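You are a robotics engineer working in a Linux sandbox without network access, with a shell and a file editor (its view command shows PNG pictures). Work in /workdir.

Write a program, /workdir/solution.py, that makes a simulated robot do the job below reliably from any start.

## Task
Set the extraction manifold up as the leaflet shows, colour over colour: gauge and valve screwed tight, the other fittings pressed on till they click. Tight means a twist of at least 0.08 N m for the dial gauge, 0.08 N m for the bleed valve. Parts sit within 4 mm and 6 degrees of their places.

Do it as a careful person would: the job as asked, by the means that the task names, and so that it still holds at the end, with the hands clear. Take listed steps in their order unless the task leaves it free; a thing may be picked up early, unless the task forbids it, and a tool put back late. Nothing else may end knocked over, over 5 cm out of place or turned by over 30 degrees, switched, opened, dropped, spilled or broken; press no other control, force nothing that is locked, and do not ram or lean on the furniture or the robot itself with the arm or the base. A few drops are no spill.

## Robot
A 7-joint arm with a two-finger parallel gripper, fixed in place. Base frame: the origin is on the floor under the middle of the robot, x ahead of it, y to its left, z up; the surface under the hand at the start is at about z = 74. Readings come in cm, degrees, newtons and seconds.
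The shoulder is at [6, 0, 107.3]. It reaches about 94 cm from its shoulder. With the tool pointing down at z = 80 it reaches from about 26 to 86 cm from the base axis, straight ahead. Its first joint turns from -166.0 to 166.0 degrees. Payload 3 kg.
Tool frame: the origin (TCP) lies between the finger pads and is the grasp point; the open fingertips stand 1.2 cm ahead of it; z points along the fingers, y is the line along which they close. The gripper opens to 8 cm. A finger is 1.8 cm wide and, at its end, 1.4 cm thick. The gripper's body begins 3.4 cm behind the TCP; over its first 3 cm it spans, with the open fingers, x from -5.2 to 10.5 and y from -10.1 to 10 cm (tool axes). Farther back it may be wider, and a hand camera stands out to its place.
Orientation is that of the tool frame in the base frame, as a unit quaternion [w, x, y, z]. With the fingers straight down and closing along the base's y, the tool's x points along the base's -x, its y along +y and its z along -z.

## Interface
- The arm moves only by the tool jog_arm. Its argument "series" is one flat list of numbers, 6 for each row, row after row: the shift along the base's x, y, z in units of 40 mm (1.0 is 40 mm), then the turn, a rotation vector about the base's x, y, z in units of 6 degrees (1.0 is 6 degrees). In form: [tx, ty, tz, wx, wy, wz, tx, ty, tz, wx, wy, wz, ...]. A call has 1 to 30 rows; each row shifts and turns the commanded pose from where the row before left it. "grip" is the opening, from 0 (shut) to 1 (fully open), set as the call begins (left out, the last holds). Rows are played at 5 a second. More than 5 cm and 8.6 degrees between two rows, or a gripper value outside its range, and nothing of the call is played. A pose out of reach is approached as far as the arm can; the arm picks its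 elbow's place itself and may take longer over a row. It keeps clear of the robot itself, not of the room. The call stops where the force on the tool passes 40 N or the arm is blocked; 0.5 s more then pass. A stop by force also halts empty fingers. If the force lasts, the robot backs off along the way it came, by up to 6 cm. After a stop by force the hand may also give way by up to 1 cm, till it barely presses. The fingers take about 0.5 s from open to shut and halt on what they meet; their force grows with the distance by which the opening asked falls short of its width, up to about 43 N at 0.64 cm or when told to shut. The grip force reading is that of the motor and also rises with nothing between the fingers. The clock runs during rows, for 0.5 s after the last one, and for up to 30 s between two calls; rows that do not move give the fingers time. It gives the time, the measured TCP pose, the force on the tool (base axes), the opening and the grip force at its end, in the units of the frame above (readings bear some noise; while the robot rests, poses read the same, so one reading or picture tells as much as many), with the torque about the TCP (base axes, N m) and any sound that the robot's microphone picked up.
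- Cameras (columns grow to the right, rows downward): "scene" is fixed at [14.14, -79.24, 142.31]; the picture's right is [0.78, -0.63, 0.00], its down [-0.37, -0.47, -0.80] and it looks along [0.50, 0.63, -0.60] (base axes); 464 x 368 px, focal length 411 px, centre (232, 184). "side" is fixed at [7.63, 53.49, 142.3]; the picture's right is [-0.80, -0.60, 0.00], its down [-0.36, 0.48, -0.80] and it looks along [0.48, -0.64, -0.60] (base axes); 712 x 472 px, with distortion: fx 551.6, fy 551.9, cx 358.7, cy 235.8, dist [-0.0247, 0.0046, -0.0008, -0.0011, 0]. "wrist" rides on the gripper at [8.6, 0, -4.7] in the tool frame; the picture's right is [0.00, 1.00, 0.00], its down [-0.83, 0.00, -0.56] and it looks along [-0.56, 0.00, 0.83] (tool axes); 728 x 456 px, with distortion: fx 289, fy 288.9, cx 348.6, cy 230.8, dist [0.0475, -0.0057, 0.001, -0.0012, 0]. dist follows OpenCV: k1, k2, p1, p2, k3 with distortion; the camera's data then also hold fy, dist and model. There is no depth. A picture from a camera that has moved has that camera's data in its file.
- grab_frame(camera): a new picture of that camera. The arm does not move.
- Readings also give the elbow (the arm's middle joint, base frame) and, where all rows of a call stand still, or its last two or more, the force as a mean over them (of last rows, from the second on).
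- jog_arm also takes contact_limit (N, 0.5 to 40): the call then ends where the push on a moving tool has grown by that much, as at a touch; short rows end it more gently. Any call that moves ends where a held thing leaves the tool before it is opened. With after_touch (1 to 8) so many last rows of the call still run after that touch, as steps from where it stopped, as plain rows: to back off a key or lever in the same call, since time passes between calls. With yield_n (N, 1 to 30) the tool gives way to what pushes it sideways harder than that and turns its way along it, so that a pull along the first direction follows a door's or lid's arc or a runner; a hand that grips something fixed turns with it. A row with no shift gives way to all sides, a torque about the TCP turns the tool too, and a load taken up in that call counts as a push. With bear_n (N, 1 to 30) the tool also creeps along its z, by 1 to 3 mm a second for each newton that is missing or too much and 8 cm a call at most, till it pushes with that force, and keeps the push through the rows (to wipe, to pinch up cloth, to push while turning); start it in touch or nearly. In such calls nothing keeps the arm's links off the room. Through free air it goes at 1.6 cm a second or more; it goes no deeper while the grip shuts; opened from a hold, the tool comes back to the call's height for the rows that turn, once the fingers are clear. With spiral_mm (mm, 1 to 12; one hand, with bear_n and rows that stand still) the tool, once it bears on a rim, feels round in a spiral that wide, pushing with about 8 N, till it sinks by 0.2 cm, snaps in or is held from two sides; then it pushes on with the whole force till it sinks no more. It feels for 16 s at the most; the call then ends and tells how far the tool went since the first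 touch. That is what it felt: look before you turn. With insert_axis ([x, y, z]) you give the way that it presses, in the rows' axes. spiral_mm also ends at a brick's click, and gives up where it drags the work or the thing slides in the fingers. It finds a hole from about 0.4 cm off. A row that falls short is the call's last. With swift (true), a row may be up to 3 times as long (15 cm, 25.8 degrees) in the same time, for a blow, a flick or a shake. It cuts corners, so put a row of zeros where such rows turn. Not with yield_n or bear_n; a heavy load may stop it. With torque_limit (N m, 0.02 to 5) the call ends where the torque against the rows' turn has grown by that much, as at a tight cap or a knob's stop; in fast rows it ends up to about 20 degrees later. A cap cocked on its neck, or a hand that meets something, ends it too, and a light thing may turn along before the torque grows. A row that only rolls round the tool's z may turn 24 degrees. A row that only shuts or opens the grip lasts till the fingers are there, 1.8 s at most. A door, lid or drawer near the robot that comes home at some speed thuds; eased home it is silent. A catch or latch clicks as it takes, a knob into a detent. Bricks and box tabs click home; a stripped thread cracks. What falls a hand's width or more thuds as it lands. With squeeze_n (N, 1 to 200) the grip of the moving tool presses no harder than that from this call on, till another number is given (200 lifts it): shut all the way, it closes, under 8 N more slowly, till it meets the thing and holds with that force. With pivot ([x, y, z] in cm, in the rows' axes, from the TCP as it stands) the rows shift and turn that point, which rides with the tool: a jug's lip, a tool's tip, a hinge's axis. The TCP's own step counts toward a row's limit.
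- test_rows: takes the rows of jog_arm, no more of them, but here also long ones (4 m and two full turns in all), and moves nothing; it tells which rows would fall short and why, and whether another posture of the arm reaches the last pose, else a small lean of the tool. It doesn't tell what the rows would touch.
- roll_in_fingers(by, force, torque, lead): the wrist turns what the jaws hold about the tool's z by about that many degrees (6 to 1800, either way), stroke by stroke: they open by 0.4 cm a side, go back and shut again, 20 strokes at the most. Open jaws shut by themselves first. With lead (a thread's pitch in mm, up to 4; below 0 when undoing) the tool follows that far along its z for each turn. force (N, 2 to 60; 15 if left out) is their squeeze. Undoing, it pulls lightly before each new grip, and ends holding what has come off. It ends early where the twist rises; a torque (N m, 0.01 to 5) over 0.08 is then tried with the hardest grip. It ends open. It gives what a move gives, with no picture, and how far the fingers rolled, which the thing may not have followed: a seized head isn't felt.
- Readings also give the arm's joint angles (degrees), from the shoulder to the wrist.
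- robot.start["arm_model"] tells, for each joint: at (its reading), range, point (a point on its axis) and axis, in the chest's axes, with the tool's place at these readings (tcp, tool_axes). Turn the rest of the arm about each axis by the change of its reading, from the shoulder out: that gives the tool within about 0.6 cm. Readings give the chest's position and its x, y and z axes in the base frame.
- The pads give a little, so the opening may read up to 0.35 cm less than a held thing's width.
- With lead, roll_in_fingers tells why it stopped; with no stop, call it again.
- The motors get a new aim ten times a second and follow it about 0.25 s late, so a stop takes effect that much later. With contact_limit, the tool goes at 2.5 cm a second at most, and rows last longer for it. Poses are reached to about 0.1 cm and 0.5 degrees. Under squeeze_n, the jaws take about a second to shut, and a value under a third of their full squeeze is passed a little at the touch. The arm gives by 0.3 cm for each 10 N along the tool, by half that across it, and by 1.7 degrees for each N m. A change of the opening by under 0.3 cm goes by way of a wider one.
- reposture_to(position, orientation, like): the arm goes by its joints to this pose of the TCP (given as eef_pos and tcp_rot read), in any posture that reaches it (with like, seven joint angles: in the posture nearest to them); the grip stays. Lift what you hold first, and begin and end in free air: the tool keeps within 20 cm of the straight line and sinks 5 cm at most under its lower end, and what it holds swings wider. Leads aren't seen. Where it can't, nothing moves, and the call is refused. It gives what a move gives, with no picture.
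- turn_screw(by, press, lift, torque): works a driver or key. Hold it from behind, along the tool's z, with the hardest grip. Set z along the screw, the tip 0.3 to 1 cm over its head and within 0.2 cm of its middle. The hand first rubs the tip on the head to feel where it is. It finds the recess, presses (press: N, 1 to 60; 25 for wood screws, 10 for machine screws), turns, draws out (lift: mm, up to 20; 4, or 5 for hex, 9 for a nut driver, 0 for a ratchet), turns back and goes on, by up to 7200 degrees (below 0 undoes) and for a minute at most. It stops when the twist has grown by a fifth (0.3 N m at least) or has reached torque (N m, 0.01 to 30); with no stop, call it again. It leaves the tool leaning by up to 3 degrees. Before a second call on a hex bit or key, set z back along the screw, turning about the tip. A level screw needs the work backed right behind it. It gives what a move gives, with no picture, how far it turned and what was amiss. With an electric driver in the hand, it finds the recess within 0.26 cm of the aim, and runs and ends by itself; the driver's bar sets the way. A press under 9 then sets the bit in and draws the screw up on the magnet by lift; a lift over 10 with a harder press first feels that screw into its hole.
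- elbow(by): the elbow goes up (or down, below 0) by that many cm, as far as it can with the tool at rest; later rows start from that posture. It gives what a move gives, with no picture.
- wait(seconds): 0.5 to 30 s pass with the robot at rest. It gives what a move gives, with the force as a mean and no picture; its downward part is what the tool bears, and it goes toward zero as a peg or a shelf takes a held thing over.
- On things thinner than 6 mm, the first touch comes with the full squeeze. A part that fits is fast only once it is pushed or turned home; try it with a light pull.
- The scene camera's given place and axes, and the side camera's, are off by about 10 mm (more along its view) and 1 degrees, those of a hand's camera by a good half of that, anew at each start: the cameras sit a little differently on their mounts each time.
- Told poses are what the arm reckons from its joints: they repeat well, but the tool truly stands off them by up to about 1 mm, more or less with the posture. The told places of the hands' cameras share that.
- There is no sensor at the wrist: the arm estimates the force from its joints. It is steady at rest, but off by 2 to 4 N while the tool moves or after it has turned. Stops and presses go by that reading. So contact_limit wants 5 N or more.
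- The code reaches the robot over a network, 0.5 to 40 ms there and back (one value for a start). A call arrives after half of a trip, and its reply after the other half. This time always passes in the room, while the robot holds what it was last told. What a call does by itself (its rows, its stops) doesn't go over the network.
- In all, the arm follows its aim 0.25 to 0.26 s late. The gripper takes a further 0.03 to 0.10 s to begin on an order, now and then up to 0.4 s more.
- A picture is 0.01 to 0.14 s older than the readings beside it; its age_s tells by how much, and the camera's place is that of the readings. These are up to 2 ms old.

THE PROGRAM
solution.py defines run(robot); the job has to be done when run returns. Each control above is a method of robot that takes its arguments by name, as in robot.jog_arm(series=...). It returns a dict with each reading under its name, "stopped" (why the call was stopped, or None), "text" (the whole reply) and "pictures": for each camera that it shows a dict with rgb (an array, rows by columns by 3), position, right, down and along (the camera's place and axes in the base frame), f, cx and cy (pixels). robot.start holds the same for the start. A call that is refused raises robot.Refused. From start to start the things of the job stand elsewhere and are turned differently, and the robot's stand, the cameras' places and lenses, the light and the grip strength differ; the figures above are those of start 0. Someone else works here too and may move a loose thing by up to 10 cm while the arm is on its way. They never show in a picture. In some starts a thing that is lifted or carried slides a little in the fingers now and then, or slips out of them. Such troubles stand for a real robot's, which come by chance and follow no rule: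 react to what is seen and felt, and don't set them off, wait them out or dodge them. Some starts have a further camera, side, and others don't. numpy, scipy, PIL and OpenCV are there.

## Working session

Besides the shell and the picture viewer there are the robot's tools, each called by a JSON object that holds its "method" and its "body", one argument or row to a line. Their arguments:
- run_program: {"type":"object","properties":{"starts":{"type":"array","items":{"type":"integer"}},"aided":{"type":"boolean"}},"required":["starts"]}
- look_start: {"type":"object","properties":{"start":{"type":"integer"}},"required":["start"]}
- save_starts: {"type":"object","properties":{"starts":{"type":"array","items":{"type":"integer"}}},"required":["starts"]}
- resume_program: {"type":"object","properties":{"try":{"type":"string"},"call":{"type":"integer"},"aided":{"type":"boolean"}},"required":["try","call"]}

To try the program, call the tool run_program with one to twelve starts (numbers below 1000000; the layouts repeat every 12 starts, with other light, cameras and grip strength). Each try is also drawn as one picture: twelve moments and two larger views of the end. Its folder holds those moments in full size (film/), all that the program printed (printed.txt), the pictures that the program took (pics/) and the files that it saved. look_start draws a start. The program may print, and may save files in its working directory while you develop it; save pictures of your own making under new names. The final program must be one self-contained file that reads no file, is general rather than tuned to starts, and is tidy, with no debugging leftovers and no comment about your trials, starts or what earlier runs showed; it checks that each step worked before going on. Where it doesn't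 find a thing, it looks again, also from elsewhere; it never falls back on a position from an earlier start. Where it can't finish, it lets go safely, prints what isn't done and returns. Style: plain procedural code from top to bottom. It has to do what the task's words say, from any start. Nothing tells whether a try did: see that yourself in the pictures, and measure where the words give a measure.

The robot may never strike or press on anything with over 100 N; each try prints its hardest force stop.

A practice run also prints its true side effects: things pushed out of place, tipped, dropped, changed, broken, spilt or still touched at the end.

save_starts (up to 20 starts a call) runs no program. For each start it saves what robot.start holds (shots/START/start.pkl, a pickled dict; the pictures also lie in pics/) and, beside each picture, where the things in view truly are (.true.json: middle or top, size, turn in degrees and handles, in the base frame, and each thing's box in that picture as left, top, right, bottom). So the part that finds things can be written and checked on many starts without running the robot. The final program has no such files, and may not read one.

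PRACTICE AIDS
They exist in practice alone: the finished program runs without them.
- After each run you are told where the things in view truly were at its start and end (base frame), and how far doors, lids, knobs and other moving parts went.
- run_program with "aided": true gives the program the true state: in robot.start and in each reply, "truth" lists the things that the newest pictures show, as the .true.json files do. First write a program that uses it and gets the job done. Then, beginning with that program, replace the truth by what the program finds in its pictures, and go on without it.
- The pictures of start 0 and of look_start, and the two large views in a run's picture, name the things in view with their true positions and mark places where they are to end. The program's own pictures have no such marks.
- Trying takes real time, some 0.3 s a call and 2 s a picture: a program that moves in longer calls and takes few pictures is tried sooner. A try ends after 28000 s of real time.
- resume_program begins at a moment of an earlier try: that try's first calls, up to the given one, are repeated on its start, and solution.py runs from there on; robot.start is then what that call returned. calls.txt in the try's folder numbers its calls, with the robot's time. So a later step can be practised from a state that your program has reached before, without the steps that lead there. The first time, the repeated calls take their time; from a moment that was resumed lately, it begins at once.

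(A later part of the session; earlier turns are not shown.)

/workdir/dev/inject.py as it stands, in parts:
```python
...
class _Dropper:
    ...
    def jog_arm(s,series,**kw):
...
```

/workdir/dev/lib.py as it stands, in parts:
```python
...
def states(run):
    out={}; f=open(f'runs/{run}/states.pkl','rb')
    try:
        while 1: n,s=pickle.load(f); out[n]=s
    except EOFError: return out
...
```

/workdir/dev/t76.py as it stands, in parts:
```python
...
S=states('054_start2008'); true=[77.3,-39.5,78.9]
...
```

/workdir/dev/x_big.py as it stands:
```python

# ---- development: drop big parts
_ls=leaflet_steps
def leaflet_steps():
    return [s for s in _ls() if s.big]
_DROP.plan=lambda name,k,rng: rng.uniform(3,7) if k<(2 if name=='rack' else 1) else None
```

```bash
cd /workdir && cat src/a_head.py src/c_geom.py && cat dev/x.py dev/inject.py dev/resume.py dev/embed.py
```

```text
"""Sets up the extraction manifold as its leaflet shows.

Lengths are in cm and angles in degrees. Every thing is described by a few boxes and
upright cylinders, whose outlines are fitted to the pictures of the wrist camera.
"""
from itertools import chain, product
from types import SimpleNamespace as Record

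import cv2
import numpy as np
from scipy.linalg import block_diag
from scipy.ndimage import distance_transform_edt
from scipy.optimize import linear_sum_assignment
from scipy.spatial.transform import Rotation

# ---------------------------------------------------------------- poses and cameras

DOWN = np.diag([-1.0, 1.0, -1.0])


def turn(axis, degrees):
    return Rotation.from_euler(axis, degrees, degrees=True).as_matrix()


def pose(p=(0, 0, 0), rot=np.eye(3)):
    m = np.eye(4)
    m[:3, :3], m[:3, 3] = rot, p
    return m


def flat_pose(x, y, z, yaw=0.0):
    return pose((x, y, z), turn("z", yaw))


def raised(m, height):
    return pose((0, 0, height)) @ m


def spun(m, degrees):
    return m @ flat_pose(0, 0, 0, degrees)


def step_pose(six):
    return pose(six[:3], Rotation.from_rotvec(six[3:], degrees=True).as_matrix())


def difference(a, b):
    """Shift and turn that lead from pose a to pose b, in a's axes."""
    m = inverse(a) @ b
    return np.r_[m[:3, 3], Rotation.from_matrix(m[:3, :3]).as_rotvec(degrees=True)]


def close(a, b, distance, angle):
    change = difference(a, b)
    return np.linalg.norm(change[:3]) < distance and np.linalg.norm(change[3:]) < angle


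def inverse(m):
    return pose(-m[:3, :3].T @ m[:3, 3], m[:3, :3].T)


def apply(m, points):
    return np.asarray(points, float) @ m[:3, :3].T + m[:3, 3]


def yaw_of(m):
    return np.degrees(np.arctan2(m[1, 0], m[0, 0]))


def tilt_of(m):
    return np.degrees(np.arccos(np.clip(m[2, 2], -1, 1)))


def wrap(degrees):
    return (degrees + 180) % 360 - 180


def project(view, points):
    """Pixels of points that are given in the camera's axes."""
    depth = np.maximum(points[..., 2], 0.5)
    x, y = np.clip(points[..., 0] / depth, -1.8, 1.8), np.clip(points[..., 1] / depth, -1.8, 1.8)
    k1, k2, p1, p2, k3 = view.dist
    r2 = x * x + y * y
    scale = 1 + r2 * (k1 + r2 * (k2 + r2 * k3))
    u = x * scale + 2 * p1 * x * y + p2 * (r2 + 2 * x * x)
    v = y * scale + 2 * p2 * x * y + p1 * (r2 + 2 * y * y)
    return np.stack([u * view.focal[0] + view.centre[0], v * view.focal[1] + view.centre[1]], -1)


def sample(image, pixels):
    pixels = pixels.astype(np.float32)
    return cv2.remap(image, pixels[..., 0], pixels[..., 1], cv2.INTER_LINEAR, borderMode=cv2.BORDER_CONSTANT)


# mount: the wrist camera's place in the tool's frame, as the robot tells it; correction: what that is off by.
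MOUNT = pose((8.58, 0.02, -4.68), turn("y", -34.25) @ turn("z", 90))
rig = Record(mount=MOUNT, correction=np.eye(4), gain=None)


def make_view(picture, tool, opening):
    """A picture with its camera's data, toned so that the bench always has the same grey."""
    axes = Rotation.from_matrix(np.c_[picture["right"], picture["down"], picture["along"]]).as_matrix()
    image = cv2.GaussianBlur(picture["rgb"].astype(np.float32), (0, 0), 0.7)
    if rig.gain is None:
        rig.gain = (RGB[0] / np.median(image[:len(image) * 2 // 3], (0, 1))).astype(np.float32)
    told = pose(picture["position"], axes)
    return Record(image=image * rig.gain, told=told, mount=inverse(tool) @ told, offset=np.eye(4), opening=opening,
                  focal=(picture["f"], picture.get("fy", picture["f"])), centre=(picture["cx"], picture["cy"]),
                  dist=np.array(picture.get("dist", np.zeros(5)), float))


def camera_of(view):
    return view.told @ rig.correction @ view.offset


def tool_of(view):
    return view.told @ inverse(rig.mount)


def pixels_of(view, points):
    return project(view, apply(inverse(camera_of(view)), points))


def rays_of(view, pixels):
    lens = np.array([[view.focal[0], 0, view.centre[0]], [0, view.focal[1], view.centre[1]], [0, 0, 1]])
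    flat = cv2.undistortPoints(np.reshape(pixels, (-1, 1, 2)).astype(float), lens, view.dist)[:, 0]
    rays = np.c_[flat, np.ones(len(flat))] @ camera_of(view)[:3, :3].T
    return rays / np.linalg.norm(rays, axis=1, keepdims=True)



_DROP.plan=lambda name,k,rng: rng.uniform(2.9,4.4) if k==0 and name in ('rack','lid') else None
_steps=leaflet_steps
def leaflet_steps():
    return [s for s in _steps() if s.big]


# ---- development: deliberate drops in the middle of a move, and going on after a failed step
import random as _random
_DROP=Record(rng=None,at=None,count={},plan=lambda name,k,rng: rng.uniform(0.7,6) if k==0 and rng.random()<(0.4 if 'tube' in name else 0.25) else None)
_pick=pick
def pick(step,grasp):
    name=step.part.name
    if _DROP.rng is None: _DROP.rng=_random.Random(int(world.things[0].pose[0,3]*100000))
    k=_DROP.count.get(name,0); _DROP.count[name]=k+1
    _DROP.delay=_DROP.plan(name,k,_DROP.rng); _DROP.at=None
    return _pick(step,grasp)
class _Dropper:
    def __init__(s,r): s.r=r; s.start=r.start; s.Refused=r.Refused
    def __getattr__(s,k): return getattr(s.r,k)
    def jog_arm(s,series,**kw):
        if arm.held and getattr(_DROP,'delay',None) is not None and 'snap' not in arm.told:
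            if _DROP.at is None: _DROP.at=_S.t+_DROP.delay
            n=len(series)//6; k=int(max(0,(_DROP.at-_S.t)*5))
            if k<n:
                L(' * DROP',arm.held.name,round(_DROP.delay,1)); _DROP.delay=None
                if k: s.r.jog_arm(series=series[:6*k],**kw)
                s.r.jog_arm(series=(series[6*k:]+[0.0]*18)[:18],grip=min(1,(arm.opening+1.0)/8))
                r=dict(s.r.jog_arm(series=REST[0]*4,grip=0,squeeze_n=200)); r['stopped']='the held thing left the tool'
                return r
        return s.r.jog_arm(series=series,**kw)
def run(robot):
    t0=_time.process_time(); _run(_Dropper(_Proxy(robot))); L('end cpu',_time.process_time()-t0)
_attempt=attempt
def attempt(step):
    try: return _attempt(step)
    except Trouble as e:
        step.fails=getattr(step,'fails',0)+(3 if 'nowhere' in str(e) else 1)
        if step.fails>6: step.stuck=True
        raise
_mount=mount
_SKIPPED=[]
def mount(step):
    if 'cartridge' in step.part.name and step.part.name.split()[0]+' stopcock' in _SKIPPED: return
    try: _mount(step)
    except Trouble as e:
        if step.big: raise
        print('SKIP',step.part.name); L(' * SKIP',step.part.name); _SKIPPED.append(step.part.name)
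        withdraw(step,arm.aim)
        if arm.held: arm.held=None; set_fingers(8)
        step.part.base=step.part.pose=None; world.things=[t for t in world.things if t is not step.part]


def resume_state(robot):
    """restores the program's world as it was at look n of a run"""
    s=_STATE; n=_N; arm.robot=_Proxy(robot); steps=leaflet_steps(); T={t.name:t for t in world.things}
    for k,(p,sl,b) in s['things'].items(): T[k].pose,T[k].slot,T[k].base=p,sl,T.get(b)
    rig.correction=s['corr']; rig.mount=s.get('mount',MOUNT); rig.gain=s['gain']; world.level=s['level']; _S.n=n
    for k in s.get('astray',()): T[k].astray=True
    arm.held=T.get(s['held']); arm.hold=s['hold']
    note(arm.robot.wait(seconds=0.5)); arm.aim=arm.pose; arm.width=arm.opening
    return {st.part.name:st for st in steps},T
def tru(name):
    look(); t=_S.truth.get(name,[{}])[0]; return t.get('centre'),t.get('yaw'),t.get('tilt')
def rest_force():
    r=arm.robot.wait(seconds=0.5); return np.array(r['contact_force']),np.array(r['moment'])
import pickle,base64,zlib,sys
run,n=sys.argv[1],int(sys.argv[2])
f=open(f'/workdir/runs/{run}/states.pkl','rb'); S={}
try:
    while 1: k,s=pickle.load(f); S[k]=s
except EOFError: pass
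s=S[n]; s.pop('truth'); open('/workdir/dev/state.py','w').write("\nimport base64,zlib\n_N=%d\n_STATE=_pk.loads(zlib.decompress(base64.b64decode(%r)))\n"%(n,base64.b64encode(zlib.compress(pickle.dumps(s)))))
```

```bash
cd /workdir && ls runs | tail -12 && grep -n "" runs/057_start19/log.txt | sed -n 60,140p | cut -c1-220; cat dev/log.py; sed -n 60,75p runs/057_start19/calls.txt | cut -c1-200
```

```text
054_start2005
054_start2008
055_start2008
056_start18
057_start12
057_start13
057_start14
057_start15
057_start16
057_start17
057_start19
057_start20
60:[69|154]    jog_arm stopped in row 1: the force on the tool changed by as much as was asked; the commanded pose now lies on the row's line, as far along as the tool got [] F [-0.2, 1.2, 1.3] w 4.68 []
61:[69|154]  ! lay_down rack the hand met something on its way
62:[69|154]  * lay_down rack
63:[69|154]  * righting_spot [ 43.85 -15.    80.88] heading 19 lean 47 room 1.05 cpu 5.5
64:[70|161]    jog_arm stopped in row 1: the force on the tool changed by as much as was asked; the commanded pose now lies on the row's line, as far along as the tool got [] F [-0.7, 1.4, -1.5] w 4.68 []
65:[70|161]  ! lay_down rack the hand met something on its way
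66:[70|161]  * lay_down rack
67:[70|161]  * righting_spot [ 43.85 -15.    80.88] heading 19 lean 47 room 1.05 cpu 5.4
68:[71|168]    jog_arm stopped in row 1: the force on the tool changed by as much as was asked; the commanded pose now lies on the row's line, as far along as the tool got [] F [0.8, -1.3, 0.1] w 4.68 []
69:[71|168]  ! lay_down rack the hand met something on its way
70:[71|168]  * lay_down rack
71:[71|168]  * righting_spot [ 43.85 -15.    80.88] heading 19 lean 47 room 1.05 cpu 4.9
72:[72|173]    jog_arm stopped in row 1: the force on the tool changed by as much as was asked; the commanded pose now lies on the row's line, as far along as the tool got [] F [-0.8, 1.2, 0.2] w 4.68 []
73:[72|173]  ! lay_down rack the hand met something on its way
74:[72|173]  * lay_down rack
75:[72|173]  * righting_spot [ 43.85 -15.    80.88] heading 19 lean 47 room 1.05 cpu 5.1
76:[73|180]    jog_arm stopped in row 1: the force on the tool changed by as much as was asked; the commanded pose now lies on the row's line, as far along as the tool got [] F [1.0, 0.0, 1.9] w 4.68 []
77:[73|180]  ! lay_down rack the hand met something on its way
78:[73|180]  ! mount rack the rack could not be put in its place
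79:[79|198] end cpu 73.914555443


# ---- development logging
import time as _time, re as _re
np.set_printoptions(precision=2,suppress=True,linewidth=220)
_JOINTS=open('joints.txt','w'); _LOG=open('log.txt','w'); _S=Record(n=0,t=0,truth={},last={},w=8,held=None)
def L(*a): print(f'[{_S.n}|{_S.t:.0f}]',*a,file=_LOG,flush=True)
_NAMES={'manifold tank':'tank','collection rack':'rack','tank gasket':'gasket','manifold lid':'lid','dial gauge':'gauge','bleed valve':'valve','hose nipple':'nipple','port stopper':'stopper'}
class _Proxy:
    Refused=Exception
    def __init__(s,r): s.r=r; s.start=r.start; s.Refused=r.Refused
    def __getattr__(s,k):
        f=getattr(s.r,k)
        def g(**kw):
            r=f(**kw); _S.n+=1; _S.t=r.get('time',_S.t)
            tx=r.get('text','')
            if 'eef_pos' in r:
                j=r.get('joint angles',r.get('joint_angles')); _S.j=j
                print(_S.n,k,*r['eef_pos'],round(heading(pose(r['eef_pos'],Rotation.from_quat(np.roll(r['tcp_rot'],-1)).as_matrix()))),'|',*j,'|',*r['elbow'],'SHORT' if 'out of reach' in tx else '',file=_JOINTS,flush=True)
                if 'out of reach' in tx: L(' * short',_re.findall(r'out of reach[^\n]*',tx)[0][50:170],j)
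            heard=_re.findall(r'heard[^\n]*',tx)
            if r.get('stopped') or heard or k=='roll_in_fingers' or 'spiral_mm' in kw: L('  ',k,r.get('stopped'),heard,'F',r.get('contact_force'),'w',r.get('grip_width'),_re.findall(r'fingers rolled[^\n]*',tx))
            if arm.held and abs(r.get('grip_width',arm.width)-_S.w)>0.06 and _S.held is arm.held: L(' * width',_S.w,'->',r.get('grip_width'))
            _S.w=r.get('grip_width',_S.w); _S.held=arm.held
            if 'truth' in r and k=='grab_frame':
                _S.truth={}
                for t in r['truth']:
                    n=_NAMES.get(t['name'],t['name'].replace(' banded','')); _S.truth.setdefault(n,[]).append(t)
                    if n!='stopper':
                        o=_S.last.get(n)
                        if o and not (arm.held and arm.held.name==n) and np.linalg.norm(np.subtract(o['centre'],t['centre']))>0.6: L('   TRUTH',n,o['centre'],o['yaw'],'->',t['centre'],t['yaw'],t['tilt'])
                        _S.last[n]=t
            return r
        return g
def _err(thing,where):
    ts=_S.truth.get(thing.name if 'stopper' not in thing.name else 'stopper')
    if not ts: return ''
    t=min(ts,key=lambda t:np.linalg.norm(np.subtract(t['centre'],where[:3,3])))
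    c=apply(where,(0,-0.6 if 'stopcock' in thing.name else 0,t['size'][2]/2))
    return f"err {(c-t['centre'])@where[:3,:3]} yaw {wrap(yaw_of(where)-t['yaw']):.1f} tilt {tilt_of(where):.1f}/{t['tilt']}"
_fitted=fitted
def fitted(thing,view,where,*a,**k):
    p,s=_fitted(thing,view,where,*a,**k)
    if sys._getframe(2).f_code.co_name not in ('found_lying','nearest_first') and sys._getframe(1).f_code.co_name!='found_lying' and not(thing.name in ('tray','stand') and s>0.6 and np.linalg.norm(difference(where,p)[:3])<0.3): L(f'   {sys._getframe(2).f_code.co_name[:10]} fit {thing.name} {s:.2f} d',difference(where,p),_err(thing,p))
    return p,s
import sys
def _true(name):
    ts=_S.truth.get(name if 'stopper' not in name else 'stopper',[])
    return [(t['centre'],t['yaw'],t['tilt']) for t in ts]
def _ax(m): return f"tilt {tilt_of(m):.0f} bear {np.degrees(np.arctan2(m[1,2],m[0,2])):.0f}"
_untwist=untwist
def untwist():
    j=arm.joints; _untwist()
    if j is not arm.joints: L(' * untwist',j[:3],'->',arm.joints[:3])
def _wrap(name):
    f=globals()[name]
    def g(*a,**k):
        what=getattr(getattr(a[0],'part',a[0]),'name','') if a else ''
        if name in ('mount','search_bench','calibrated'): L(name,what)
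        if name in ('find_stray','lay_down','set_in'): L(' *',name,what)
        if name=='check_hold': h0=arm.hold
        t0=_time.process_time()
        try: r=f(*a,**k)
        except Trouble as e:
            if not hasattr(e,'told'): L(' !',name,what,e); e.told=1
            raise
        if name=='pick':
            gr=a[1]; L(' *' if slanted(gr.pose) or not gr.firm else '  ','picked w',arm.width,'' if gr.firm else 'loose','heading',round(heading(arm.aim)),'slant',round(slant(gr.pose)),'lean',round(180-tilt_of(arm.aim)),'room',round(room_at(arm.source[1]@gr.pose,gr.width+a[0].play[0],a[0].part),2),np.round(best_spin(a[0],gr.pose,gr.width),2))
        if name=='sink': L('  sink',round(r,2),'lateral',difference(a[1],arm.held.pose)[:2])
        if name in('hook_in','hook_over'): L('  hooked',difference(a[1],a[0].part.pose))
        if name=='calibrated': L('  ',r,difference(np.eye(4),rig.correction),world.level,difference(MOUNT,rig.mount))
        if name=='inspected' and not r: L(' * inspected',a[1].round(0),r)
        if name=='likeliest': L(' * likeliest',apply(r[0],(0,0,a[0].solids[:,4].max()/2)).round(1),_ax(r[0]),'sup',round(r[1],2),'true',min(_true(what),key=lambda t:np.linalg.norm(t[0]-a[2][0]),default=''),'cpu',round(_time.process_time()-t0,1))
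        if name=='check_hold' and arm.held and not close(h0,arm.hold,0.1,1.5): L(' * hold' if not a[0].big or not close(h0,arm.hold,0.4,4) else '   hold',difference(h0,arm.hold).round(1),_err(arm.held,arm.held.pose))
        if name=='found_lying': L(' * found_lying',r,*([apply(a[0].pose,(0,0,a[0].solids[:,4].max()/2)).round(1),_ax(a[0].pose)] if r else []),_true(what),'cpu',round(_time.process_time()-t0,1))
        if name=='righting_spot': L(' * righting_spot',r[:3,3],'heading',round(heading(r)),'lean',round(slant(r)),'room',round(room_at(r,arm.width+a[0].play[1],a[0].part),2),'cpu',round(_time.process_time()-t0,1))
        if name=='in_place': L('   in_place' if r else ' * not in_place',_err(a[0].part,a[1]))
        return r
    globals()[name]=g
for _n in ('mount','attempt','hover_over','pick','bring','sink','search_bench','calibrated','in_place','hook_in','hook_over','find_stray','lay_down','set_in','inspected','likeliest','check_hold','found_lying','righting_spot'): _wrap(_n)
_run=run
def run(robot):
    t0=_time.process_time(); _run(_Proxy(robot)); L('end cpu',_time.process_time()-t0)
import pickle as _pk
_STATES=open('states.pkl','wb')
_look=look
def look():
    v=_look()
    _pk.dump((_S.n,dict(things={t.name:(t.pose,t.slot,t.base.name if t.base else None) for t in world.things},astray=[t.name for t in world.things if t.astray],held=arm.held.name if arm.held else None,hold=arm.hold,corr=rig.correction,mount=rig.mount,gain=rig.gain,opening=arm.opening,level=world.level,truth=_S.truth)),_STATES); _STATES.flush()
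    return v
60 127.6 s grab_frame
61 129.0 s jog_arm
62 131.7 s jog_arm
63 132.7 s jog_arm
64 133.8 s jog_arm
65 134.9 s jog_arm
66 134.9 s grab_frame
67 145.5 s jog_arm
68 147.8 s jog_arm
69 154.4 s jog_arm
70 160.9 s jog_arm
71 167.5 s jog_arm
72 173.4 s jog_arm
73 179.6 s jog_arm
74 183.5 s jog_arm
75 188.6 s jog_arm
```

```bash
cd /workdir && sed -n 55,80p runs/057_start19/joints.txt; grep -h righting_spot runs/05[5-7]*/log.txt | cut -c1-150; python3 - <<'E'
import pickle
f=open('/workdir/runs/057_start19/states.pkl','rb'); S={}
try:
    while 1: k,s=pickle.load(f); S[k]=s
except EOFError: pass
import numpy as np
s=S[66]
for k in ('tank','tray','stand','lid','gasket','leaflet','rack'):
    p=s['things'][k][0]; print(k,p[:3,3].round(1),round(np.degrees(np.arctan2(p[1,0],p[0,0]))))
E
```

```text
[200|359]  * righting_spot [43.07 23.53 82.17] heading 92 lean 47 room 2.29 cpu 7.9
[62|127]  * righting_spot [68.3   3.33 80.63] heading 207 lean 47 room 0.82 cpu 4.5
[69|158]  * righting_spot [64.   12.72 80.54] heading -11 lean 47 room 0.75 cpu 5.5
[71|158]  * righting_spot [62.92 17.87 84.  ] heading -76 lean 47 room 2.66 cpu 5.3
[66|135]  * righting_spot [ 43.85 -15.    80.88] heading 19 lean 47 room 1.05 cpu 5.9
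[68|148]  * righting_spot [ 43.85 -15.    80.88] heading 19 lean 47 room 1.05 cpu 5.5
[69|154]  * righting_spot [ 43.85 -15.    80.88] heading 19 lean 47 room 1.05 cpu 5.5
[70|161]  * righting_spot [ 43.85 -15.    80.88] heading 19 lean 47 room 1.05 cpu 5.4
[71|168]  * righting_spot [ 43.85 -15.    80.88] heading 19 lean 47 room 1.05 cpu 4.9
[72|173]  * righting_spot [ 43.85 -15.    80.88] heading 19 lean 47 room 1.05 cpu 5.1
tank [61.8  6.7 74. ] -110
tray [ 52.  -39.7  74. ] -88
stand [83.1 17.6 74. ] -97
lid [ 71.9 -28.9  74. ] -92
gasket [57.  14.5 74.1] -92
leaflet [ 80.8 -16.8  74. ] -89
rack [70.9  7.5 80.9] -103
```

```bash
cd /workdir && ls runs/057_start19 runs/057_start19/film; wc -l runs/057_start19/joints.txt; tail -22 runs/057_start19/joints.txt; tail -30 runs/057_start19/printed.txt | cut -c1-250
```

```text
runs/057_start19:
calls.txt
film
film.png
joints.txt
log.txt
pics
printed.txt
solution.py
states.pkl

runs/057_start19/film:
00_0s.png
01_11s.png
02_21s.png
03_39s.png
04_58s.png
05_72s.png
06_92s.png
07_105s.png
08_132s.png
09_154s.png
10_180s.png
11_198s.png
52 runs/057_start19/joints.txt
54 jog_arm 43.96 38.08 106.03 -1 | 40.7 -1.2 4.4 121.6 -0.1 59.3 5.3 | 11.29 5.4 139.11 
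56 jog_arm 40.01 -50.09 106.05 2 | -9.6 15.4 -50.2 106.6 13.1 63.9 -14.9 | 18.31 -8.5 136.42 
58 jog_arm 73.83 6.78 90.08 71 | 13.5 39.3 -10.8 85.6 10.8 64.7 -77.5 | 31.91 4.59 126.6 
59 jog_arm 73.88 6.76 85.41 71 | 14.1 43.5 -11.5 85.9 12.5 60.5 -78.6 | 33.21 5.1 124.71 
61 jog_arm 73.82 6.79 84.4 71 | 13.8 44.5 -11.1 85.5 12.8 60.2 -78.8 | 33.49 5.09 124.1 
62 jog_arm 73.15 6.89 81.02 71 | 13.5 46.7 -10.4 87.1 13.2 56.4 -79.1 | 34.09 5.19 123.1 
63 jog_arm 73.1 6.79 81.23 71 | 13.5 46.4 -10.4 87.4 13.1 56.4 -79.2 | 34.01 5.2 123.2 
64 jog_arm 73.1 6.78 81.21 71 | 13.5 46.4 -10.4 87.4 13.1 56.5 -79.2 | 34.01 5.2 123.2 
65 jog_arm 73.63 6.75 83.92 71 | 13.6 44.8 -10.7 85.7 12.1 59.9 -78.3 | 33.59 5.09 124.01 
67 jog_arm 43.86 -15.06 95.33 19 | 24.1 -12.4 -30.9 154.1 -70.2 58.1 45.0 | 7.78 -3.79 139.71 
68 jog_arm 43.89 -15.03 92.17 18 | 23.7 -6.3 -31.2 153.9 -72.3 53.5 50.1 | 11.0 -2.51 139.52 
69 jog_arm 43.94 -15.01 92.13 18 | 23.6 -6.1 -31.1 153.8 -72.5 53.5 50.2 | 11.1 -2.39 139.51 
70 jog_arm 43.85 -15.05 91.95 19 | 23.3 -6.0 -31.0 154.0 -72.8 53.1 50.2 | 11.1 -2.39 139.51 
71 jog_arm 43.85 -15.02 91.9 18 | 23.2 -5.8 -30.8 154.0 -72.8 53.2 50.7 | 11.21 -2.39 139.49 
72 jog_arm 43.88 -15.01 91.92 18 | 23.1 -5.8 -30.7 153.9 -72.4 53.0 50.5 | 11.21 -2.39 139.49 
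73 jog_arm 43.88 -15.01 91.9 19 | 23.0 -5.7 -30.5 153.9 -72.7 53.1 50.7 | 11.3 -2.31 139.4 
74 jog_arm 73.29 6.65 95.09 72 | 12.6 35.4 -10.1 84.1 9.5 71.1 -77.0 | 30.59 4.01 128.38 
75 jog_arm 73.28 6.72 84.19 72 | 13.0 44.1 -10.1 86.4 11.9 60.3 -78.7 | 33.4 4.8 124.3 
76 jog_arm 73.37 6.78 81.49 72 | 12.9 47.1 -9.8 85.4 11.8 58.5 -78.3 | 34.3 5.0 122.8 
77 jog_arm 73.37 6.77 81.46 72 | 13.0 47.1 -9.8 85.4 11.6 58.5 -78.2 | 34.3 5.11 122.81 
78 jog_arm 74.0 6.51 85.61 72 | 12.2 43.8 -9.6 84.5 11.3 62.1 -78.4 | 33.41 4.48 124.51 
79 jog_arm 40.24 7.9 110.62 -11 | 18.6 -37.3 -5.0 148.3 -2.9 68.7 15.5 | -5.69 -4.71 137.39 
Trouble: the rack slipped out of the fingers.
Trouble: the hand met something on its way.
Trouble: the hand met something on its way.
Trouble: the hand met something on its way.
Trouble: the hand met something on its way.
Trouble: the hand met something on its way.
Trouble: the hand met something on its way.
Stopped: the rack could not be put in its place. Not done: rack, gasket, lid.
```

View /workdir/runs/057_start19/film/09_154s.png

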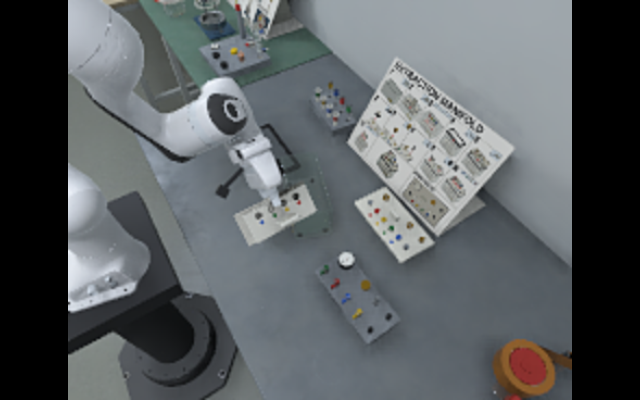

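```bash
cd /workdir && cp dev/x.py dev/x_big.py && cat > solution.py <<'E'
import numpy as np
def run(robot):
    def show(r): print(r['eef_pos'],r['contact_force'],r['moment'],r['stopped'],r['joint angles'])
    show(robot.wait(seconds=0.5))
    for i in range(8):
        r=robot.jog_arm(series=[0,0,-0.05,0,0,0]+[0]*12); show(r)
        if np.linalg.norm(r['contact_force'])>15: break
    robot.grab_frame(camera='wrist'); robot.grab_frame(camera='scene')
    try: robot.grab_frame(camera='side')
    except robot.Refused: pass
E
```

```text
(no output)
```

{"method": "resume_program", "body": {
  "try": "057_start19",
  "call": 68
}}

```text
start 19: the program ran to its end; ended at 152 s after 7 calls; force stops 0; side effects: spe rack is still touched; picture: runs/058_start19/film.png
truly, at the start (base frame, cm): manifold tank middle [55.8, -10.0, 79.7], turned -110.0 degrees; collection rack middle [69.5, 16.3, 78.9], turned -82.0 degrees; tank gasket middle [56.7, 14.4, 74.5], turned -92.0 degrees; manifold lid middle [71.9, -28.9, 77.0], turned -92.0 degrees; red banded tube middle [85.0, 15.0, 78.9], turned -97.0 degrees; yellow banded tube middle [86.1, 23.8, 78.9], turned -97.0 degrees; green banded tube middle [84.5, 10.7, 78.9], turned -97.0 degrees; blue banded tube middle [85.6, 19.4, 78.9], turned -97.0 degrees; dial gauge middle [54.5, -31.8, 77.1], turned -88.0 degrees; bleed valve middle [54.7, -39.6, 76.9], turned -88.0 degrees; hose nipple middle [54.9, -44.0, 77.4], turned -88.0 degrees; port stopper middle [49.6, -48.6, 76.5], turned -88.0 degrees; port stopper middle [55.0, -48.4, 76.5], turned -88.0 degrees; red stopcock middle [48.8, -35.4, 77.2], turned -88.0 degrees; yellow stopcock middle [49.0, -44.2, 77.2], turned -88.0 degrees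; green stopcock middle [48.6, -31.0, 77.2], turned -88.0 degrees
truly, at the end (base frame, cm): manifold tank middle [55.8, -10.1, 79.7], turned -110.0 degrees; collection rack middle [44.1, -19.3, 91.6], turned -179.0 degrees; tank gasket middle [56.7, 14.4, 74.5], turned -92.0 degrees; manifold lid middle [71.9, -28.9, 77.0], turned -92.0 degrees; red banded tube middle [85.0, 15.0, 78.9], turned -97.0 degrees; yellow banded tube middle [86.1, 23.8, 78.9], turned -97.0 degrees; green banded tube middle [84.5, 10.7, 78.9], turned -97.0 degrees; blue banded tube middle [85.6, 19.4, 78.9], turned -97.0 degrees; dial gauge middle [54.5, -31.8, 77.1], turned -88.0 degrees; bleed valve middle [54.7, -39.6, 76.9], turned -88.0 degrees; hose nipple middle [54.9, -44.0, 77.4], turned -88.0 degrees; port stopper middle [49.6, -48.6, 76.5], turned -88.0 degrees; port stopper middle [55.0, -48.4, 76.5], turned -88.0 degrees; red stopcock middle [48.8, -35.4, 77.2], turned -88.0 degrees; yellow stopcock middle [49.0, -44.2, 77.2], turned -88.0 degrees; green stopcock middle [48.6, -31.0, 77.2], turned -88.0 degrees
[43.9, -15.05, 92.17] [-1.1, 0.6, 1.0] [-0.14, -0.2, 0.06] None [23.6, -6.4, -31.3, 154.0, -72.5, 53.4, 49.6]
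[43.9, -15.01, 92.12] [-2.8, 1.1, 5.4] [-0.24, -0.34, 0.08] None [23.7, -6.3, -31.2, 154.0, -72.8, 53.4, 50.3]
[43.89, -14.95, 92.08] [-4.2, 0.2, 11.5] [-0.39, -0.56, 0.02] None [23.7, -6.1, -31.0, 154.0, -73.2, 53.6, 51.2]
[43.86, -14.96, 92.01] [-4.6, 1.3, 14.9] [-0.45, -0.68, 0.07] None [23.7, -6.0, -31.0, 154.2, -73.6, 53.5, 51.7]
```

```bash
cd /workdir && sed -n 1,58p runs/057_start19/log.txt | cut -c1-200
```

```text
[0|0] calibrated lid
[0|0] search_bench lid
[2|3]    search_ben fit lid 0.93 d [-0.24 -0.68  0.77  0.07  0.42  0.93] err [-0.37 -0.18  0.77] yaw -0.1 tilt 0.4/0
[4|5]    g fit lid 0.97 d [-0.04 -0.02  0.01 -0.24  0.07  0.06] err [-0.31 -0.24  0.05] yaw 0.1 tilt 0.3/0
[6|8]    g fit lid 0.95 d [-0.09  0.39 -0.06 -0.23 -0.08 -0.07] err [-0.46  0.18  0.01] yaw 0.1 tilt 0.3/0
[8|11]    g fit lid 0.93 d [-0.04 -0.05 -0.01  0.17  0.09  0.04] err [-0.07  0.01  0.11] yaw 0.1 tilt 0.2/0
[10|13]    g fit lid 0.90 d [ 0.01 -0.07 -0.   -0.05 -0.07 -0.06] err [-0.01 -0.03 -0.06] yaw 0.1 tilt 0.3/0
[12|16]    g fit lid 0.90 d [-0.01 -0.02 -0.04  0.08 -0.02 -0.  ] err [ 0.01 -0.02 -0.1 ] yaw 0.1 tilt 0.2/0
[14|18]    g fit lid 0.88 d [-0.05  0.03  0.03  0.06  0.01  0.01] err [-0.02  0.03 -0.07] yaw 0.1 tilt 0.2/0
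[14|18]    True [-0.29 -0.11  0.75  0.29 -0.19 -0.35] 73.96647430886526 [-0.04  0.01  0.    0.01  0.02  0.03]
[16|21]    survey fit tank 0.13 d [ 0.32 -0.27  0.    0.    0.    3.41] err [14.33 30.23  0.02] yaw -36.6 tilt 0.0/0
[16|21]    survey fit tank 0.56 d [-0.29  0.01  0.02 -0.    0.01  1.2 ] err [-17.72   0.01   0.03] yaw 0.2 tilt 0.0/0
[16|21]    survey fit stand 0.34 d [-0.2  -0.27  0.01 -0.    0.01 -1.88] 
[16|21]    survey fit stand 0.41 d [-0.26 -0.18  0.04  0.    0.03 -3.74] 
[16|21]    survey fit stand 0.21 d [ 0.07  0.25  0.   -0.   -0.    4.1 ] 
[16|21]    survey fit leaflet 0.38 d [-0.27 -0.18 -0.1  -0.44  0.17 -0.35] 
[16|21]    survey fit leaflet 0.34 d [ 0.17 -0.21 -0.11  0.24  0.2  -0.37] 
[16|21]    survey fit leaflet 0.51 d [ 0.33 -0.08 -0.04  0.36  0.19 -0.33] 
[18|30]    survey fit rack 0.97 d [-0.06 -0.18  0.    0.03  0.01  1.75] err [-0.07  0.09 -0.03] yaw -0.3 tilt 0.0/0
[18|30]    survey fit gasket 0.88 d [-0.13  0.01  0.09 -0.    0.02  1.31] err [-0.08  0.29  0.11] yaw 0.3 tilt 0.0/0
[18|30]    survey fit gasket 0.11 d [ 0.    0.16  0.    0.   -0.    1.22] err [-3.14  0.33  0.02] yaw 0.2 tilt 0.0/0
[18|30]    survey fit gasket 0.08 d [ 0.   -0.06 -0.   -0.   -0.    1.28] err [3.65 0.31 0.02] yaw 0.3 tilt 0.0/0
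[18|30]    survey fit stand 0.67 d [ 0.01 -0.31  0.03  0.    0.01 -0.92] 
[18|30]    survey fit stand 0.36 d [-0.07 -0.03 -0.    0.    0.   -0.86] 
[18|30]    survey fit stand 0.39 d [-0.44 -0.21  0.01  0.    0.01 -0.89] 
[18|30]    survey fit stand 0.39 d [-0.07 -0.23  0.    0.    0.01 -0.89] 
[18|30]    survey fit stand 0.36 d [-0.01 -0.36 -0.    0.    0.   -0.85] 
[18|30]    survey fit leaflet 0.80 d [-0.08 -0.18 -0.1  -0.62 -0.6   0.99] 
[18|30]    survey fit leaflet 0.19 d [-0.64 -0.05 -0.05 -0.1   0.86 -1.6 ] 
[18|30]    survey fit leaflet 0.25 d [-0.45 -0.08 -0.05 -0.06 -0.52  0.96] 
[20|39]    survey fit tray 0.03 d [-0.12  0.02  0.    0.   -0.    3.23] 
[20|39]    survey fit tray 0.01 d [ 0.28 -0.09 -0.    0.    0.    1.12] 
[20|39]    survey fit tray 0.01 d [-0.03  0.3   0.   -0.    0.   -0.78] 
[22|44]    survey fit tray 0.06 d [0.27 0.53 0.   0.   0.   3.32] 
[22|44]    survey fit tray 0.07 d [ 0.11  0.32 -0.01 -0.   -0.    1.01] 
[22|44]    survey fit tray 0.40 d [ 0.08  0.12  0.02 -0.   -0.01 -1.22] 
[22|44]    survey fit tray 0.32 d [ 0.07 -0.06 -0.   -0.    0.01 -1.15] 
[22|44] mount rack
[24|52]    stays fit rack 0.96 d [ 0.06 -0.09  0.13 -0.03  0.03  0.09] err [-0.01  0.01  0.1 ] yaw -0.2 tilt 0.0/0
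[26|54]    stays fit rack 0.93 d [-0.01 -0.02 -0.06 -0.09  0.01 -0.02] err [-0.02 -0.    0.04] yaw -0.2 tilt 0.1/0
[31|60]    g fit rack 0.98 d [ 0.02  0.03  0.05 -0.03 -0.05  0.  ] err [-0.02 -0.05  0.06] yaw -0.3 tilt 0.1/0
[31|60]    picked w 0.99  heading 85 slant 0 lean 0 room -0.42 [ 0.  -0.1]
[32|62]  * DROP rack 3.4
[34|64]    jog_arm None ['heard: thud'] F [-0.8, 2.2, 1.3] w 1.98 []
[34|64]  * width 0.99 -> 1.98
[35|66]  * width 1.98 -> 0.0
[35|66]  ! bring rack the rack slipped out of the fingers
[35|66]  * find_stray rack
[37|69]    TRUTH rack [69.6, 16.3, 81.9] -82.0 -> [75.1, 6.5, 77.3] -103.0 99
[57|105]  * found_lying True [75.2  6.5 77.4] tilt 99 bear -13 [([75.1, 6.5, 77.3], -103.0, 99)] cpu 14.7
[60|128]    still_ther fit rack 0.56 d [ 0.04 -0.03  0.01 -0.57 -0.04 -0.14] err [ 0.02 -0.08  0.09] yaw -0.4 tilt 99.7/99
[66|135]    g fit rack 0.62 d [-0.01  0.06  0.   -0.08 -0.02  0.01] err [-0.02 -0.03  0.03] yaw -0.3 tilt 99.7/99
[66|135]  * picked w 4.68 loose heading 71 slant 90 lean 10 room -0.99 [  0.   -13.48]
[66|135]  * lay_down rack
[66|135]  * righting_spot [ 43.85 -15.    80.88] heading 19 lean 47 room 1.05 cpu 5.9
[68|148]    jog_arm stopped in row 2: the force on the tool changed by as much as was asked; the commanded pose now lies on the row's line, as far along as the tool got [] F [-1.4, 0.7, 1.4] w 4.68 []
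[68|148]  ! lay_down rack the hand met something on its way
[68|148]  * lay_down rack
```

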